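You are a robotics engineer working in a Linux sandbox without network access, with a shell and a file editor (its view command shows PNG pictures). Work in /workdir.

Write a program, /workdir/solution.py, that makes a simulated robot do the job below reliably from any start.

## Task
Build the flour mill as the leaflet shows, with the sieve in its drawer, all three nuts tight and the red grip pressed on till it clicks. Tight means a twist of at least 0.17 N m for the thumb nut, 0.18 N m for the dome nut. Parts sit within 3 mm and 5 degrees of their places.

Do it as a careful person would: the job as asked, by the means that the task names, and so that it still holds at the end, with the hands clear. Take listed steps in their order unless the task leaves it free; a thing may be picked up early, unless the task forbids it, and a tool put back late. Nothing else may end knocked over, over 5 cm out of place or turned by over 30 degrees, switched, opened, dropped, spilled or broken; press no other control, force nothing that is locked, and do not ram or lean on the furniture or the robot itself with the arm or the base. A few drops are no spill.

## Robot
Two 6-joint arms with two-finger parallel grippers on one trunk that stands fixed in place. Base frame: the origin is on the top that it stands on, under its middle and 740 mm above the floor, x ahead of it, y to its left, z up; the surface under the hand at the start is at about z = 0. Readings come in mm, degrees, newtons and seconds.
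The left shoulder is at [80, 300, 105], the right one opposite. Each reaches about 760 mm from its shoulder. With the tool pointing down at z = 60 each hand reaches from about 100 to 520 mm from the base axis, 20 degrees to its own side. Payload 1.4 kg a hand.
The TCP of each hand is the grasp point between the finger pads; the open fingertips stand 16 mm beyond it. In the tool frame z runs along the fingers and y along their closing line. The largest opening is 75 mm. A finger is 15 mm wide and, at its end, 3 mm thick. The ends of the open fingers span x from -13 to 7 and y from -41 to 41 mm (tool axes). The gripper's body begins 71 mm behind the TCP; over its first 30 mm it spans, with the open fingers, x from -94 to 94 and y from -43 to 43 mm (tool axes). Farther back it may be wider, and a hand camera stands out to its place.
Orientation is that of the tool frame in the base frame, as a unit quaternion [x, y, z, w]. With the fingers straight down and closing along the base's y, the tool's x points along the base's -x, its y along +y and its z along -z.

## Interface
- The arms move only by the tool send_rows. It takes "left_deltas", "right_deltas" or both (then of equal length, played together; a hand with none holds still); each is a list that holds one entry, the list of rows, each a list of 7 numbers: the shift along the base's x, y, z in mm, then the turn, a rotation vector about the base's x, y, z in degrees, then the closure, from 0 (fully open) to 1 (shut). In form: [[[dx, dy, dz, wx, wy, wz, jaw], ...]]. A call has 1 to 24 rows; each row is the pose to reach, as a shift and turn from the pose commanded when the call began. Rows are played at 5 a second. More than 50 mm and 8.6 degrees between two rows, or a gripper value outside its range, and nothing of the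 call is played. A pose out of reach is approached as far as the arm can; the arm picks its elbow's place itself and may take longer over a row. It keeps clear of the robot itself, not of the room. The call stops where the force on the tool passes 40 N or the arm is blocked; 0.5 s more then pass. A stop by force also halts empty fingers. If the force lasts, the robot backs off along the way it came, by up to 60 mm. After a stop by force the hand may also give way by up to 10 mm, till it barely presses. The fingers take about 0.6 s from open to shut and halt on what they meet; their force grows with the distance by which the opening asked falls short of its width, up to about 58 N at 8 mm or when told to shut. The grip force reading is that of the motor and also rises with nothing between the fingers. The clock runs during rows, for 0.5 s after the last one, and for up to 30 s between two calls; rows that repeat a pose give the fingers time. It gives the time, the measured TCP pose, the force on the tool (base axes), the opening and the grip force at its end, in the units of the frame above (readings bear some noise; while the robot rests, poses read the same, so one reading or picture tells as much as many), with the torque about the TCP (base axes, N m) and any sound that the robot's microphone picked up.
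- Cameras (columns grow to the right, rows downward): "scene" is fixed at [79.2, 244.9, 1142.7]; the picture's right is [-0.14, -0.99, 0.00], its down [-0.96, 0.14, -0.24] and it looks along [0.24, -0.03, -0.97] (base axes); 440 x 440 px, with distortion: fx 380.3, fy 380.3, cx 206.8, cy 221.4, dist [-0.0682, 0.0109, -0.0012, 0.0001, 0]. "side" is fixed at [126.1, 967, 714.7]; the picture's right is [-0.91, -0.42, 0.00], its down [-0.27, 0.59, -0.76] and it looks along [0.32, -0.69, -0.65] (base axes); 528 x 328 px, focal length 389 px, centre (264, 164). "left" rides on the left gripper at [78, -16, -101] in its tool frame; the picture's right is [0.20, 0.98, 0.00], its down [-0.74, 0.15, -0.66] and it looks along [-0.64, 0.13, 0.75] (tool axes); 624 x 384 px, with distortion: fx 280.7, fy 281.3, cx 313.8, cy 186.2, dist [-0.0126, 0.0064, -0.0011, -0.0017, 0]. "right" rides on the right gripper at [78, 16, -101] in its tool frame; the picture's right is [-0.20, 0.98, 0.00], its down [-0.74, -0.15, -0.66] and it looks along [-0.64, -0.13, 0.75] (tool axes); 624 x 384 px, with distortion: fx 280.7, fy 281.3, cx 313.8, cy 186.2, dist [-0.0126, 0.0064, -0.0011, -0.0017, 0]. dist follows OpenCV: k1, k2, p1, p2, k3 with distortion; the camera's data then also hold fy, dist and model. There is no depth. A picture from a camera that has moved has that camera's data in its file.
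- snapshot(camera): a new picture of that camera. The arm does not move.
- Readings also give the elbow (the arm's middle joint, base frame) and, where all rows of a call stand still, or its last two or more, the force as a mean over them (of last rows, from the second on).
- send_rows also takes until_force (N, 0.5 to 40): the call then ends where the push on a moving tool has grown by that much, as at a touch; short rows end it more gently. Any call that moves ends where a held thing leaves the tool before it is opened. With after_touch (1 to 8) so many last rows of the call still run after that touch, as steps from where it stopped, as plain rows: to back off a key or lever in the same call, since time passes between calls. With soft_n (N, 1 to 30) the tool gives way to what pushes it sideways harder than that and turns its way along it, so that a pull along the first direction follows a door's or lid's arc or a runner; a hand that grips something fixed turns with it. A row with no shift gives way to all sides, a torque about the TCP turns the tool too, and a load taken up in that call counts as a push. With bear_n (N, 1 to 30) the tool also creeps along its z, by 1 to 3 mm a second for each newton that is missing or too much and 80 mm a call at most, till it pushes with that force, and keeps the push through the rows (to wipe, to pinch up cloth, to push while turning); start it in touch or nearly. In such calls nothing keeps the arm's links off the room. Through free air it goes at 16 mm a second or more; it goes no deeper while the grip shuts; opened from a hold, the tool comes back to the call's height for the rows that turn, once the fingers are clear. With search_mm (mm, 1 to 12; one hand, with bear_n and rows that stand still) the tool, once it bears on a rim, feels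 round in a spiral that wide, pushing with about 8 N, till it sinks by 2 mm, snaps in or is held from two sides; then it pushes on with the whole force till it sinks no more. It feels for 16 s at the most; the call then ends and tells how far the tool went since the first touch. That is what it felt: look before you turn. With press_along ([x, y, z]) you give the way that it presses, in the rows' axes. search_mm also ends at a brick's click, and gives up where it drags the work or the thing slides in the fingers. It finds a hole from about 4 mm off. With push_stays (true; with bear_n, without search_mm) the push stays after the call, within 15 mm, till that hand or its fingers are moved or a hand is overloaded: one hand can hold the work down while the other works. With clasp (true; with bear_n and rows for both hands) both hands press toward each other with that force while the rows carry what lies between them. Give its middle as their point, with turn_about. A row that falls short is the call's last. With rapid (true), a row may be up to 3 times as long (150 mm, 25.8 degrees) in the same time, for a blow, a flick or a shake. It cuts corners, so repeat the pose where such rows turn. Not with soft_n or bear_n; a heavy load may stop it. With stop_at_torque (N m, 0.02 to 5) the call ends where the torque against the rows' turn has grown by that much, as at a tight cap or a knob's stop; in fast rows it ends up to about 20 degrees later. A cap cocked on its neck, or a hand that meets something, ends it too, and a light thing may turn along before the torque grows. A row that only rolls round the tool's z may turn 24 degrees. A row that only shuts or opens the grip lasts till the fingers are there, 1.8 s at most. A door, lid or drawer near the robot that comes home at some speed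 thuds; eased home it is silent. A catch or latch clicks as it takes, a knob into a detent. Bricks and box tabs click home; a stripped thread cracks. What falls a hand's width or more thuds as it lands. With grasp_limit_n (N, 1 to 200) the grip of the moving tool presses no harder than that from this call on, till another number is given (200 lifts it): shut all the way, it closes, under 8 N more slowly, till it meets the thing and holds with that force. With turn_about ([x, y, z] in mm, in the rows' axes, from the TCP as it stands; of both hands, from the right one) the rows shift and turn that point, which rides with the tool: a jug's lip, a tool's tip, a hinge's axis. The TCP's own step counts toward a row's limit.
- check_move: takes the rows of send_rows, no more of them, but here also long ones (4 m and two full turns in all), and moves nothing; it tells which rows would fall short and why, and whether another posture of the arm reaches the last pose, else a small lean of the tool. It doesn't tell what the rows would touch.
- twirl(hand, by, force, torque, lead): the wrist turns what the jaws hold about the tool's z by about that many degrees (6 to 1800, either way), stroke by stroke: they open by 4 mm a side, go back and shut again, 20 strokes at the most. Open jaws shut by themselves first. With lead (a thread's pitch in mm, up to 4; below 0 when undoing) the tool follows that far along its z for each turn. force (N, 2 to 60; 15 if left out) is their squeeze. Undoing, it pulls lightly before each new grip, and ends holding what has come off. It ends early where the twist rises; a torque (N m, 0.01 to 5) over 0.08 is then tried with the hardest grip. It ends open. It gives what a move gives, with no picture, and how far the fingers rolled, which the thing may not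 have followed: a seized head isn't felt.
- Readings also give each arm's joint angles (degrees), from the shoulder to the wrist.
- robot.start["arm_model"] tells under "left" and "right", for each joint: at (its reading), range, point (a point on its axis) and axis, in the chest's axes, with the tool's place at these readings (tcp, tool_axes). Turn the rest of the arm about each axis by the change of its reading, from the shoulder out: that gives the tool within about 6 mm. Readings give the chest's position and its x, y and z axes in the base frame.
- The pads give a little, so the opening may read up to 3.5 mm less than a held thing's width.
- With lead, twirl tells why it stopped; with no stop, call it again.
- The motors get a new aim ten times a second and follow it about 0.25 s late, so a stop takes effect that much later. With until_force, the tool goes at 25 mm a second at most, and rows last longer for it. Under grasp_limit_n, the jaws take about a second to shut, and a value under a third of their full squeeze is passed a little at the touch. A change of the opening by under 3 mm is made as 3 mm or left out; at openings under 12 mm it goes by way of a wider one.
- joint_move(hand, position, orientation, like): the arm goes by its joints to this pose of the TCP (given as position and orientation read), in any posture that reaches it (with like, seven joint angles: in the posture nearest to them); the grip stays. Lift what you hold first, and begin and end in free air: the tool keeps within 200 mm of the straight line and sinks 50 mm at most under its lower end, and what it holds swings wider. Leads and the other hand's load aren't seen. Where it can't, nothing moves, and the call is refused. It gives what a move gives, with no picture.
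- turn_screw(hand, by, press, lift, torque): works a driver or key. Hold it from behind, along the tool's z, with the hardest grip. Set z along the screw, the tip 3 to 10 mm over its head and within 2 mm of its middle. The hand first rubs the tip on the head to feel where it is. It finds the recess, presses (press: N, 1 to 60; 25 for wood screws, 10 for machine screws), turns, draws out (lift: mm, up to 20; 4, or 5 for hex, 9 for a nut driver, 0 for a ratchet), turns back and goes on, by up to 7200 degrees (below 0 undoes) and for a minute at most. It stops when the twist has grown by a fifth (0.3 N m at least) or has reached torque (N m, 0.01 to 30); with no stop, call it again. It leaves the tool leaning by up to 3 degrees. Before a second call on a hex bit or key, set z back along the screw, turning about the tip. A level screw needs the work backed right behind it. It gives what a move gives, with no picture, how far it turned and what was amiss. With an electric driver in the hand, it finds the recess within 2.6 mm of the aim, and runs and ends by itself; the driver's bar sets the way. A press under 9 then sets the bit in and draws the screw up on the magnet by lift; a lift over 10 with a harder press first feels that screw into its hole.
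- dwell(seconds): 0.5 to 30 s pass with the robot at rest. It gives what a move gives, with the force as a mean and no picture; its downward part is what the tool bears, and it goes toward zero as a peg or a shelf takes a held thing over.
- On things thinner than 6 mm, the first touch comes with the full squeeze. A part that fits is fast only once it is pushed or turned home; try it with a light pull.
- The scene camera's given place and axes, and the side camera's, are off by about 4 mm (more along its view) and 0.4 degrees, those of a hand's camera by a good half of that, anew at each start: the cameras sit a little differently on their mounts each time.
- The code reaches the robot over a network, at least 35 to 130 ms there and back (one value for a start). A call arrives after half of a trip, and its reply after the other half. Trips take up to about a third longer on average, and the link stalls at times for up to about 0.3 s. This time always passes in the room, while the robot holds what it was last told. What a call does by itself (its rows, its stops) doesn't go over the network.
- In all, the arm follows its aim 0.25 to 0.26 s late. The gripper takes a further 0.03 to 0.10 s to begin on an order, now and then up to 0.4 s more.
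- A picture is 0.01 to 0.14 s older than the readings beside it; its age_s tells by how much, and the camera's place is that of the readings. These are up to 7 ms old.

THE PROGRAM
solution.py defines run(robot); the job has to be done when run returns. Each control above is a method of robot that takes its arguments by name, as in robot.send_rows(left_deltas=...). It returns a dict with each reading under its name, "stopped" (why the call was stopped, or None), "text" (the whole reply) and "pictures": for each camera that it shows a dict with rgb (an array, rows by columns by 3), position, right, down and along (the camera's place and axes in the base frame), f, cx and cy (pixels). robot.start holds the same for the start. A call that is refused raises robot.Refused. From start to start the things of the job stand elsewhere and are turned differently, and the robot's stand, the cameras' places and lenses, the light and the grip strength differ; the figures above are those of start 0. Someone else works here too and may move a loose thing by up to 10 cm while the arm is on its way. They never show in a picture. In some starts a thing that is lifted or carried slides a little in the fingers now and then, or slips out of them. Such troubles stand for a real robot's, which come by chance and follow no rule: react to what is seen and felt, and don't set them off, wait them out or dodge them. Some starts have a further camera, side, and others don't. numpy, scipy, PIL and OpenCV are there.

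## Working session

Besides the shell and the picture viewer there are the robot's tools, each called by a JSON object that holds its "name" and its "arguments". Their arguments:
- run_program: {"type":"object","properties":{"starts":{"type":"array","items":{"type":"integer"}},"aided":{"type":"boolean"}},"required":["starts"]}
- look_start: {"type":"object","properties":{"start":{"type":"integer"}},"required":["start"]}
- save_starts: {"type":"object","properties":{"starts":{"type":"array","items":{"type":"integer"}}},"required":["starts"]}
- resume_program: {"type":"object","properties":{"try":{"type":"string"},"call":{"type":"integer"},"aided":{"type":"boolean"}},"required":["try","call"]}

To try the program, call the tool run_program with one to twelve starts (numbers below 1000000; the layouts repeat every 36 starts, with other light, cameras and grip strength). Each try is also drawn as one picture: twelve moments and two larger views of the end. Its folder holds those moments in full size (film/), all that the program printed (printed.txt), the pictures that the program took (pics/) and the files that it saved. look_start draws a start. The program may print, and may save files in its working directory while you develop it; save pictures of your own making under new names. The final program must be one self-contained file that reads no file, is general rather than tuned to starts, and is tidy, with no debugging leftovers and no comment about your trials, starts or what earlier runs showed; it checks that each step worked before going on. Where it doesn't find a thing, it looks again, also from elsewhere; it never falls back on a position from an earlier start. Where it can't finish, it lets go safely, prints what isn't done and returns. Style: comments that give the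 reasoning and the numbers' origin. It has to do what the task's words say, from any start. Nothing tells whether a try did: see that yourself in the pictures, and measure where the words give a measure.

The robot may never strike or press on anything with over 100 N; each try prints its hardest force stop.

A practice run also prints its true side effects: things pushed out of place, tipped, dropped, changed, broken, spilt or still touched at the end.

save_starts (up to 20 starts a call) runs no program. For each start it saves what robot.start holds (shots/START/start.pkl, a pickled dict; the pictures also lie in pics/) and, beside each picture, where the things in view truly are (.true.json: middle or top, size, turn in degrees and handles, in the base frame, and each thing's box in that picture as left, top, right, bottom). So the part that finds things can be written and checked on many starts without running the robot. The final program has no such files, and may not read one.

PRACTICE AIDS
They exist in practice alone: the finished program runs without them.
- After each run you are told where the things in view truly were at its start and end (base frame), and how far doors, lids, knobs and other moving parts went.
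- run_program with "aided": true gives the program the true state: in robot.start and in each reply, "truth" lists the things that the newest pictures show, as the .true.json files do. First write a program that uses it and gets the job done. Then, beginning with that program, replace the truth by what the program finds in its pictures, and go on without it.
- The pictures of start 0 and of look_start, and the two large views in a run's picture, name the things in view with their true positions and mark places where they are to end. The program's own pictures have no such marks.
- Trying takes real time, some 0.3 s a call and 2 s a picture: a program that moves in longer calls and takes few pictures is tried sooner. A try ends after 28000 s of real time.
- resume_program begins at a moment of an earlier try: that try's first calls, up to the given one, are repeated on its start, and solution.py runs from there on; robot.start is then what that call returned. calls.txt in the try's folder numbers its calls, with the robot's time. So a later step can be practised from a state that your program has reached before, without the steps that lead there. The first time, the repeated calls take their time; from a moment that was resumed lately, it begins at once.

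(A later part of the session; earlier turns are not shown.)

```bash
cd /workdir; grep -n "lying(" src/*.py dev/*.py | grep -v "^dev/mill" ; grep -h -o "cone at [^;]*" runs/047_start3/log.txt | sort | uniq -c | head; grep -n "slipped" runs/04[3-7]*/log.txt | cut -c1-200; cat dev/fake.py
```

```text
src/p60_world.py:26:def lying(kind, shift, turn):
src/p60_world.py:118:        spread = PLAY.get(thing.kind, (0.5, 0.5, 4, 2, 2, 0)) if thing.parent else lying(thing.kind, 6, 5)
src/p62_find.py:218:                thing.put(None, T, lying(kind, 8, 6))
src/p70_handle.py:206:    thing.put(None, upright(*place[:2], 0, yaw), lying(thing.kind, 2, 3))
src/p82_drawer.py:47:        case.loosen(lying("case", 0.3, 0.2))
src/p82_drawer.py:97:        case.loosen(lying("case", 1, 0.5))
src/p90_site.py:139:    case.put(None, upright(*case.place[:2], 0, yaw_of(case.pose)), lying("case", 4, 5))
dev/fake.py:66:        th=w.all(k)[seen.get(k,0)]; seen[k]=seen.get(k,0)+1; th.put(None,T,lying(k,1,1)); show(w,th,True)
dev/fake.py:69:        r=w.the('rack'); r.put(None,upright(ps[0][0],ps[0][1],0,bearing(s-ps[1])-90),lying('rack',1,1)); show(w,r,True)
dev/fake.py:74:            sp=free_spots(w,t,()); t.put(None,sp[len(sp)//2][1],lying(t.kind,1,1)); t.known=True
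dev/h.py:22:        th=w.all(k)[seen.get(k,0)]; seen[k]=seen.get(k,0)+1; th.put(None,T,lying(k,sig,2)); th.known=True
dev/h.py:24:    r=w.the('rack'); r.put(None,upright(ps[0][0],ps[0][1],0,bearing(s-ps[1])-90),lying('rack',sig,2)); r.known=True
dev/h.py:25:    if grip: g=w.the('grip'); g.put(None,upright(*grip),lying('grip',4,0)); g.known=True
dev/h.py:87:    t.put(None,L[0],lying(t.kind,2,2)); t.known=True; log('refound',t.kind,t.place)
dev/null.py:14:            _,G=refit(d,r2,p,np.diag(np.square(lying(r['kind'],6,5)))*k)
dev/prop.py:11:    for t,T in zip(w.all('leaflet'),L): t.put(None,T,lying('leaflet',1,1)); t.known=True
dev/prop.py:12:    g=w.the('grip'); g.put(None,[T for k,T in c if k=='grip'][0],lying('grip',1,1)); g.known=True
      1 cone at [230.0, 57.0, 15.0] y70.0 t114
      1 cone at [418.0, -194.0, 15.0] y-122.0 t114
      1 cone at [419.0, -192.0, 16.0] y-123.0 t111
      1 cone at [420.0, -197.0, 17.0] y-133.0 t100
runs/044_start4/log.txt:100:  * TROUBLE the case has slipped out of the fingers
runs/044_start4/log.txt:123:  * TROUBLE the case has slipped out of the fingers
runs/044_start4/log.txt:419:  * TROUBLE the hopper has slipped out of the fingers
runs/047_start3/log.txt:325:  * TROUBLE the cone has slipped out of the fingers
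runs/047_start6/log.txt:57:  * TROUBLE the sieve has slipped out of the fingers
"""offline kinematic dry run: a perfect robot, nothing is seen"""
import sys,pickle,time,traceback,glob
sys.path.insert(0,'/workdir/dev')
import mill; from mill import *
np.set_printoptions(precision=1,suppress=True,linewidth=170)
START=pickle.load(open(sorted(glob.glob('/workdir/runs/041_start0/survey.pkl'))[0],'rb'))['start']
def frames():
    f=sys._getframe(); out={}
    while f: out.setdefault(f.f_code.co_name,f.f_locals); f=f.f_back
    return out
class Fake:
    class Refused(Exception): pass
    def __init__(s):
        s.start=START; s.T={h:read_pose(START,h) for h in('left','right')}; s.wd={'left':75.,'right':75.}; s.jaw={'left':0,'right':0}; s.t=0; s.n=0; s.hits={}; s.pics=0
    def send_rows(s,**k):
        h=[x for x in k if x.endswith('_deltas')][0]; rows=np.array(k[h][0]); h=h[:-7]; T0=s.w.arms[h].aim; F=frames(); stopped=None; heard=None; s.n+=1
        assert 1<=len(rows)<=24
        prev=np.zeros(7); m=3 if k.get('rapid') else 1
        for r in rows:
            a=norm(turn_vector(turn_matrix(r[3:6])@turn_matrix(prev[3:6]).T))
            if norm(r[:3]-prev[:3])>50*m or a>8.6*m: raise s.Refused(f'row too long {norm(r[:3]-prev[:3]):.0f} {a:.1f} in '+' '.join(list(F)[2:7]))
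            prev=r
        if 'stop_at_torque' in k and 'screw_down' in F and F['screw_down']['nut'].local[2,3]-F['screw_down']['seat'].z<0.1: stopped='torque'; rows=rows[:1]*[0,0,0,0,0,0,1]
        arm=s.w.arms[h]
        sp=Space(arm) if CHECK else None
        for r in rows:
            s.T[h]=pose(T0[:3,3]+r[:3],turn_matrix(r[3:6])@T0[:3,:3]); q=solve_joints(inverse(arm.origin)@s.T[h])
            if joint_room(q)<0: print('   OUT OF REACH',list(F)[2:7],q)
            if arm.held and q is not None: s.T[h]=arm.command(2*q-arm.laden(q))
            if CHECK and 'go' in F:
                g=sp.gap(q,arm.width,arm.load(),5)
                if g<1: s.hits[' '.join(list(F)[4:8])]=round(g,1)
        j=rows[-1,6]
        if j<1: s.wd[h]=75*(1-j)
        elif s.jaw[h]<1:
            s.wd[h]=F['shut_on']['grasp'].width-1 if 'shut_on' in F else 23.5 if 'twist' in F else 7.2 if 'tighten_dome_nut' in F else 0
        s.jaw[h]=j
        if 'fit_grip' in F and 'force' in F['fit_grip']: heard='snap'
        s.t+=0.2*len(rows)+0.6
        r=dict(stopped=stopped,heard=heard)
        for h in s.T: r.update({h+'_position':s.T[h][:3,3],h+'_orientation':Rotation.from_matrix(s.T[h][:3,:3]).as_quat(),h+'_gripper_width':s.wd[h],h+'_wrist_force':[0,0,0],h+'_ft_torque':[0,0,0]})
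        return r
def look(w,arm,*wanted,extra=2):
    w.robot.pics+=1; w.seen={}
    for t in wanted:   # is it in view at all?
        s=Sight(w.cam[arm.side],arm.eye.pose,t.solids,t.pose,w.hiders(t)) if CHECK else None
        w.seen[t]=True
        if s and len(s.points)<20:
            w.robot.hits['unseen %s in %s'%(t.kind,[n for n in list(frames())[2:] if n not in('look',)][0])]=len(s.points)
    F=frames()
    if 'let_go' in F and F['let_go']['seat'].kind=='crank': pass
    if 'tighten_dome_nut' in F: pass
    return True
World.look=look
def world_for(n):
    R=Fake(); w=World(R); R.w=w; w.cam={h:Picture(START['pictures'][h]) for h in('left','right')}
    for a in w.arms.values():
        R.T[a.side]=a.command(PARKED[a.side]); a.note(R.T[a.side]); a.aim=a.read
    try: d=pickle.load(open(f'/workdir/tmp/cal/found_{n}.pkl','rb')); things,clutter=d['things'],d['clutter']
    except FileNotFoundError:
        things,clutter=pickle.load(open('/workdir/tmp/lay36.pkl','rb'))[n]
        things=list(things)+[('leaflet',upright(528,y)) for y in(-210,215)]
    seen={}
    for k,T in things:
        if k in TALL or k not in SHAPES: continue
        th=w.all(k)[seen.get(k,0)]; seen[k]=seen.get(k,0)+1; th.put(None,T,lying(k,1,1)); show(w,th,True)
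    if not w.the('rack').known:
        s=[T[:3,3] for k,T in things if k=='shaft'][0]; ps=sorted((T[:3,3] for k,T in things if k=='pillar'),key=lambda p:norm(p-s))
        r=w.the('rack'); r.put(None,upright(ps[0][0],ps[0][1],0,bearing(s-ps[1])-90),lying('rack',1,1)); show(w,r,True)
    w.clutter=[(Body([tube(r,0,0,46,'clutter')],10.0),T) for r,T in clutter]
    kit=[carry(t.pose,body_of(t.kind).points)[:,:2] for t in w.things if t.kind!='leaflet' and t.known]; w.field=ConvexHull(np.vstack(kit)).equations
    for t in w.things:
        if not t.known and t.kind!='leaflet':
            sp=free_spots(w,t,()); t.put(None,sp[len(sp)//2][1],lying(t.kind,1,1)); t.known=True
    return w
CHECK='-c' in sys.argv
if __name__=='__main__':
    V='-v' in sys.argv
    for n in [int(a) for a in sys.argv[1:] if a[0]!='-']:
        notes=[]
        World.note=(lambda s,*a:print('   ',*a)) if V else (lambda s,*a:notes.append(a))
        w=world_for(n); t0=time.process_time(); slow=[]; res='OK'
        for name,step in list(steps(w))[1:]:
            t1=time.process_time()
            if V: print(name)
            try: step(w)
            except Trouble as e:
                res=f'FAIL {name}: {e} in '+' '.join(f.name for f in traceback.extract_tb(e.__traceback__)[1:]); break
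            if time.process_time()-t1>8: slow.append(f'{name} {time.process_time()-t1:.0f}')
        print(n,res,f'cpu {time.process_time()-t0:.0f} sim {w.robot.t:.0f} calls {w.robot.n} pics {w.robot.pics}','relays',[a[1]+'/'+a[2][0] for a in notes if a[0]=='spot'],'sites',[f'{a[1]}:{a[2]}{a[3]}>{a[5]}{a[6]}' for a in notes if a[0]=='site'][:1],sum(a[0]=='site' for a in notes),'hard',[(a[1],float(a[2]),a[3][0]) for a in notes if a[0]=='way' and (a[2]>9 or a[3]=='right')],slow,w.robot.hits or '',flush=True)
```

```bash
cd /workdir; cat src/p82_drawer.py src/p90_site.py
```

```text
# ----------------------------------------------------------------------------
# The drawer. It is carried in as far as the fingers fit under the case's top
# plate, and then pushed home by its knob.
# ----------------------------------------------------------------------------

DRAWER_OUT, DRAWER_LET_GO = 135.0, 34.0  # how far it stands out: clear of the case's foot, and at the end
DRAWER_FOOT, DRAWER_LIFT = 12.0, 1.2  # it has 4 mm of room above it, and may as well touch below
LEDGE, MOUTH = 121.5, 112.0  # here its back is over the case's foot but short of its top, and at its walls


def in_lane(out, above=DRAWER_LIFT):
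    return pose((0, -out, DRAWER_FOOT + above))


def behind_knob(grasp, out):
    """The pose, in the case's frame, of shut fingers that touch the knob of a drawer that is so far out."""
    return in_lane(out, 0) @ shifted(grasp.pose, (0, -27.5, -16))


def lane_poses(grasp):
    """The tool's poses, in the case's frame, all through putting the drawer in."""
    return ([in_lane(DRAWER_OUT, above) @ grasp.pose for above in (25, DRAWER_LIFT)]
            + [in_lane(out) @ grasp.pose for out in (85, DRAWER_LET_GO)]
            + [in_lane(DRAWER_LET_GO, 35) @ grasp.pose, behind_knob(grasp, DRAWER_LET_GO + 10), behind_knob(grasp, 0)])


def plan_lane(space, case, grasp):
    cost, qs = joint_cost(space.arm, [case @ T for T in lane_poses(grasp)])
    if cost == math.inf:
        return cost
    return cost + gap_cost(min(space.gap(q, opening) for q, opening in zip(qs, (13, 13, 13, 21, 21, 0, 0))))


def slide_in(arm):
    """Carry the held drawer into the case."""
    world = arm.world
    case, drawer = world.the("case"), world.the("drawer")

    def goal(out, above=DRAWER_LIFT):
        return case.pose @ in_lane(out, above) @ inverse(drawer.local)

    def out():
        return -carry(inverse(case.pose), drawer.place)[1]

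    def look():
        drawer.loosen([0.2, 0.2, 0.2, 0.4, 0.4, 0.4])
        case.loosen(lying("case", 0.3, 0.2))
        world.look(arm, drawer, case)
        if world.seen[case] is False and not world.look(arm, case):
            raise Lost(case)
        world.note("drawer", difference(drawer.pose, case.pose @ in_lane(0)))

    arm.travel(goal(DRAWER_OUT, 25))
    look()
    for attempt in range(4):
        back = carry(drawer.local, (0, 50, 0))
        settle(arm, goal(LEDGE + 4, 9), back, 2.5, 2.5)
        look()
        settle(arm, goal(LEDGE, 6), back, 1.2, 2)
        settle(arm, goal(LEDGE, 0.5), back, 0.8, 1)
        world.note("ledge", difference(drawer.pose, case.pose @ in_lane(0, 0)))
        arm.glide(shifted(arm.aim, case.pose[:3, 1] * (out() - MOUTH + 12)), 2)
        if out() > MOUTH - 5:
            feel_in(arm, back, case.pose[:3, 1], 1 + attempt / 3)
        if out() < MOUTH - 5:
            break
        arm.move(goal(DRAWER_OUT, 9), step=6)
    else:
        raise Trouble("the drawer does not go into the case")
    for stop in (80, 55, DRAWER_LET_GO):
        arm.push(goal(stop), step=5, until_force=8)
        look()
    if out() > DRAWER_LET_GO + 20:
        raise Trouble("the drawer sticks")
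    arm.glide(lifted(arm.aim, -5), 2)
    stands = out()
    arm.release(4)
    drawer.put(case, in_lane(stands, 0), [0.8, 2, 0.3, 0.3, 0.3, 0.8])
    arm.withdraw(35)


def push_home(world):
    arm, case, drawer = world.builder, world.the("case"), world.the("drawer")
    space = Space(arm, [drawer], alone=True)
    grasp = cheapest([(g.cost, g) for g in grasps("drawer")], lambda g: plan_lane(space, case.pose, g))[1]
    if grasp is None:
        raise Trouble("no room to push the drawer")
    world.helper.park()
    arm.grip(0)
    for force in (3.5, 4.5, 6):  # the case itself slides at about 8 N
        arm.travel(case.pose @ behind_knob(grasp, 10 - drawer.local[1, 3]))
        arm.move(case.pose @ behind_knob(grasp, 0), step=4)
        arm.glide(arm.pressing(arm.aim, UP * 8, case.pose[:3, 1] * force), 4)
        arm.move(case.pose @ behind_knob(grasp, 10), step=8)
        arm.withdraw(20)
        drawer.put(case, in_lane(0, 0), [0.8, 3, 0.3, 0.3, 0.3, 0.5])
        case.loosen(lying("case", 1, 0.5))
        seen = world.look(arm, drawer, case)
        world.note("home", seen, difference(drawer.local, in_lane(0, 0)))
        if seen and drawer.local[1, 3] > -1.5:
            return
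    raise Trouble("the drawer does not shut")


def fit_drawer(world):
    case, drawer = world.the("case"), world.the("drawer")
    if drawer.parent is not case:
        if not world.holder(drawer):
            make_site(world)
        slide_in(fetch(world, drawer, lambda space, g: plan_lane(space, case.pose, g)))
    push_home(world)
# ----------------------------------------------------------------------------
# The building site. The case is slid to where the arms reach all of the work,
# and loose parts are taken out of its way and out of the drawer's lane.
# ----------------------------------------------------------------------------

LANE = Body([box(-64, 64, -235, -75, 0, 60, "lane")], 12.0)
MILL = Body(SHAPES["case"][:2] + [box(-68, 68, -44, 44, DECK, ROD_TOP, "mill"), box(-62, 62, -90, 62, 0, 62, "mill"),
                                  tube(14, 0, ROD_TOP, 212, "mill")], 10.0)
# The case's turn against the building arm's line of sight. The bridge can be put on only with the rods
# within 55 degrees of that line, and the hand with the ring passes a rod only beyond 30 degrees.
FACINGS = {218: 0, 322: 0, 142: 1.5, 38: 2.5}


def on_the_way(T, goal, shift, turn):
    """The case's pose with these shares of the shift and of the turn to the goal done."""
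    return upright(*(T + shift * (goal - T))[:2, 3], 0, yaw_of(T) + turn * wrap(yaw_of(goal) - yaw_of(T)))


def sweep(T, goal):
    """Poses that cover the case's way; its turn lags, as the fingers slip."""
    steps = int(max(norm((goal - T)[:2, 3]) / 25, abs(wrap(yaw_of(goal) - yaw_of(T))) / 12)) + 1
    return [on_the_way(T, goal, min(1.0, k / steps * lead), k / steps)
            for k in range(1, steps + 1) for lead in (1.0, 1.6)]


def site_cost(world, T):
    """What the arms' reach says of building the mill at T."""
    far, across = (norm((T - arm.origin)[:2, 3]) for arm in (world.builder, world.helper))
    facing = yaw_of(T) - world.builder.radial(T[:3, 3])
    off, cost = min((abs(wrap(facing - best)), cost) for best, cost in FACINGS.items())
    if not (290 < far < 450 and across < 770 and T[0, 3] > 270 and 30 < abs(wrap(facing, 180)) < 57):
        return math.inf
    return cost + max(0, off - 8) ** 2 / 25 + (max(0, 315 - far, far - 415, (across - 680) / 2) / 15) ** 2


def plan_site(world):
    """The best pose for the case, and the loose things that are in the way there."""
    case, drawer = world.the("case"), world.the("drawer")
    start = case.pose
    loose = world.loose()
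    fixed = [(body_of(t.kind), t.pose) for t in world.all("leaflet") + world.all("rack") if t.known]
    bodies = [(body_of(t.kind), t.pose) for t in loose] + fixed + world.obstacles + world.clutter
    outlines = [np.unique(p[p[:, 2] < 80, :2].round(), axis=0) for p in (carry(T, b.points) for b, T in bodies)]
    owner = np.repeat(np.minimum(np.arange(len(bodies)), len(loose)), [len(points) for points in outlines])
    points = np.vstack(outlines)
    near = norm(points - start[:2, 3], axis=1) < 440
    points, owner = points[near], owner[near]

    def gaps(T, middle, half):
        """Of each outline point from a rectangle in the frame T."""
        return (np.abs((points - T[:2, 3]) @ T[:2, :2] - middle) - half).max(1)

    least = np.minimum(8, gaps(start, 0, 75) - 2)
    goals = [(0, start)]
    for dx, dy in itertools.product(range(-160, 161, 16), repeat=2):
        x, y = start[:2, 3] + (dx, dy)
        radial = world.builder.radial(np.array([x, y, 0]))
        for yaw in [yaw_of(start)] + [radial + facing + off for facing in FACINGS for off in (0, 7, -7)]:
            goals.append((4 + math.hypot(dx, dy) / 40 + abs(wrap(yaw - yaw_of(start))) / 40, upright(x, y, 0, yaw)))
    blockers = {}

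    def extra(n):
        T = goals[n][1]
        in_lane = owner[gaps(T, (0, -152), (62, 77)) < (8 if n else 4)]
        if len(loose) in in_lane:
            return math.inf
        swept = [owner[gaps(on, 0, 75) < least] for on in sweep(start, T)] if n else []
        blocking = set(np.concatenate([in_lane[in_lane != loose.index(drawer)], *swept]))
        if len(loose) in blocking:
            return math.inf
        blockers[n] = [loose[k] for k in sorted(blocking)]
        return sum(3 + body_of(thing.kind).reach / 30 for thing in blockers[n])

    def lane_cost(n):
        space = Space(world.builder, [case, drawer, *blockers[n]], [(body_of("case"), goals[n][1])], alone=True)
        return cheapest([(g.cost, g) for g in grasps("drawer")], lambda g: plan_lane(space, goals[n][1], g))[0]

    choices = [(cost + site_cost(world, T), n) for n, (cost, T) in enumerate(goals)]
    choices = sorted((cost + extra(n), n) for cost, n in choices if cost < math.inf)
    cost, n = cheapest(choices[:60], lane_cost)
    if n is None:
        raise Trouble("no place to build the mill")
    world.note("site", round(cost, 1), start[:2, 3], round(yaw_of(start)), "to", goals[n][1][:2, 3], round(yaw_of(goals[n][1])), [t.kind for t in blockers[n]])
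    return goals[n][1] if n else None, blockers[n]


def drag_case(arm, goal, sense):
    """The case weighs more than a hand may lift, so the hand only takes half of the weight, which
    halves the friction. It is turned in that sense till the fingers have slipped too far round."""
    world, case, level = arm.world, arm.held, arm.aim[2, 3]
    arm.glide(lifted(arm.aim, 26), 10)  # the arm gives about 0.45 N for each mm
    for _ in range(10):
        miss, turn = (goal - case.pose)[:3, 3] * (1, 1, 0), wrap(yaw_of(goal) - yaw_of(case.pose))
        slip = sense * wrap(yaw_of(inverse(case.pose) @ arm.pose), 180)
        world.note("case", miss, round(turn), round(slip))
        n, centre = int(max(norm(miss) / 8, abs(turn) / 3)) + 1, carry(arm.read, case.local[:3, 3])
        aims = [shifted(turned(arm.aim, UP * turn * k / n, centre), miss * k / n) for k in range(1, min(n, 11) + 1)]
        aims = list(itertools.takewhile(lambda T: joint_room(solve_joints(inverse(arm.origin) @ T)) > 2, aims))
        if norm(miss) < 8 and abs(turn) < 3 or slip > 30 or not aims:
            break
        arm.send(aims + aims[-1:])
        case.loosen([1.5, 1.5, 1.5, 2, 2, 2 + min(abs(turn), 33) / 4])
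        world.look(arm, case)
    arm.glide(pose((*arm.read[:2, 3], level), arm.read[:3, :3]), 10)


def shift_case(world, goal):
    """Slide the case toward the goal pose, as far as one grasp allows."""
    case = world.the("case")
    sense = np.sign(wrap(yaw_of(goal) - yaw_of(case.pose)))

    def reach(space, grasp):
        """The share of the way that the hand can go; it has to turn a third more than the case."""
        for share in np.linspace(0, 1.3, 14):
            T = on_the_way(case.pose, goal, min(share, 1), share) @ grasp.pose
            cost, qs = joint_cost(space.arm, [T, lifted(T, 30)])
            if cost == math.inf or space.gap(qs[0], FULL_OPENING) < 4:
                return share - 0.1
        return 1.3

    def way(arm):
        space = Space(arm, [case], alone=True)
        shares = [(reach(space, g), g) for g in grasps("case")]
        # The slip should bring the rod toward the middle between the fingers.
        choices = [(14 - 10 * share + sense * wrap(yaw_of(g.pose), 180) / 24, g) for share, g in shares if share > 0]
        cost, _, choice = best_pick(space, "case", case.pose, choices)
        return cost + 2 * (arm is not world.builder), arm, choice and choice[1]

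    _, arm, grasp = min(map(way, world.arms.values()), key=lambda choice: choice[0])
    if grasp is None:
        raise Trouble("neither hand gets at the case")
    world.other(arm).park()
    reach_for(arm, case, grasp, 0, (25, 10))
    shut_on(arm, case, grasp)
    with contextlib.suppress(Lost):  # if the fingers slip off, the case just stays where it has got to
        drag_case(arm, goal, sense)
    arm.release(FULL_OPENING)
    case.known = True
    case.put(None, upright(*case.place[:2], 0, yaw_of(case.pose)), lying("case", 4, 5))
    seen = world.look(arm, case)
    arm.withdraw(60)
    if not world.look(arm, case) and not seen:
        raise Lost(case)


def hemmed_in(world, site):
    """The parts that can be taken up now, but not once the mill stands there."""
    def takeable(thing, mill):
        for any_lean, arm in itertools.product((False, True), world.arms.values()):
            space = Space(arm, [world.the("case"), *world.loose()], [mill], alone=True)
            if any(plan_pick(space, thing.kind, thing.pose, grasp)[0] < 6
                   for grasp in sorted(grasps(thing.kind, any_lean), key=lambda g: g.cost)):
                return True
        return False

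    return [thing for thing in world.loose() if thing.kind != "drawer" and norm(thing.place - site[:3, 3]) < 260
            and not takeable(thing, (MILL, site)) and takeable(thing, (body_of("case"), world.the("case").pose))]


def make_site(world):
    case, moved = world.the("case"), set()
    for _ in range(16):
        goal, blockers = plan_site(world)
        site = case.pose if goal is None else goal
        blockers = blockers or [thing for thing in hemmed_in(world, site) if thing not in moved]
        if blockers:
            thing, way = blockers[0], [] if goal is None else [(body_of("case"), T) for T in sweep(case.pose, goal)]
            wanted = easy_grasps(thing.kind)
            if thing.kind == "drawer":
                space = Space(world.builder, [case, *blockers], alone=True)
                wanted = [grasp for grasp in grasps("drawer") if plan_lane(space, site, grasp) < 4]
            relay(world, thing, wanted, way + [(LANE, site)] * (thing.kind != "drawer"))
            moved.add(thing)
        elif goal is not None:
            shift_case(world, goal)
        else:
            return
    raise Trouble("the case does not get to its place")
```

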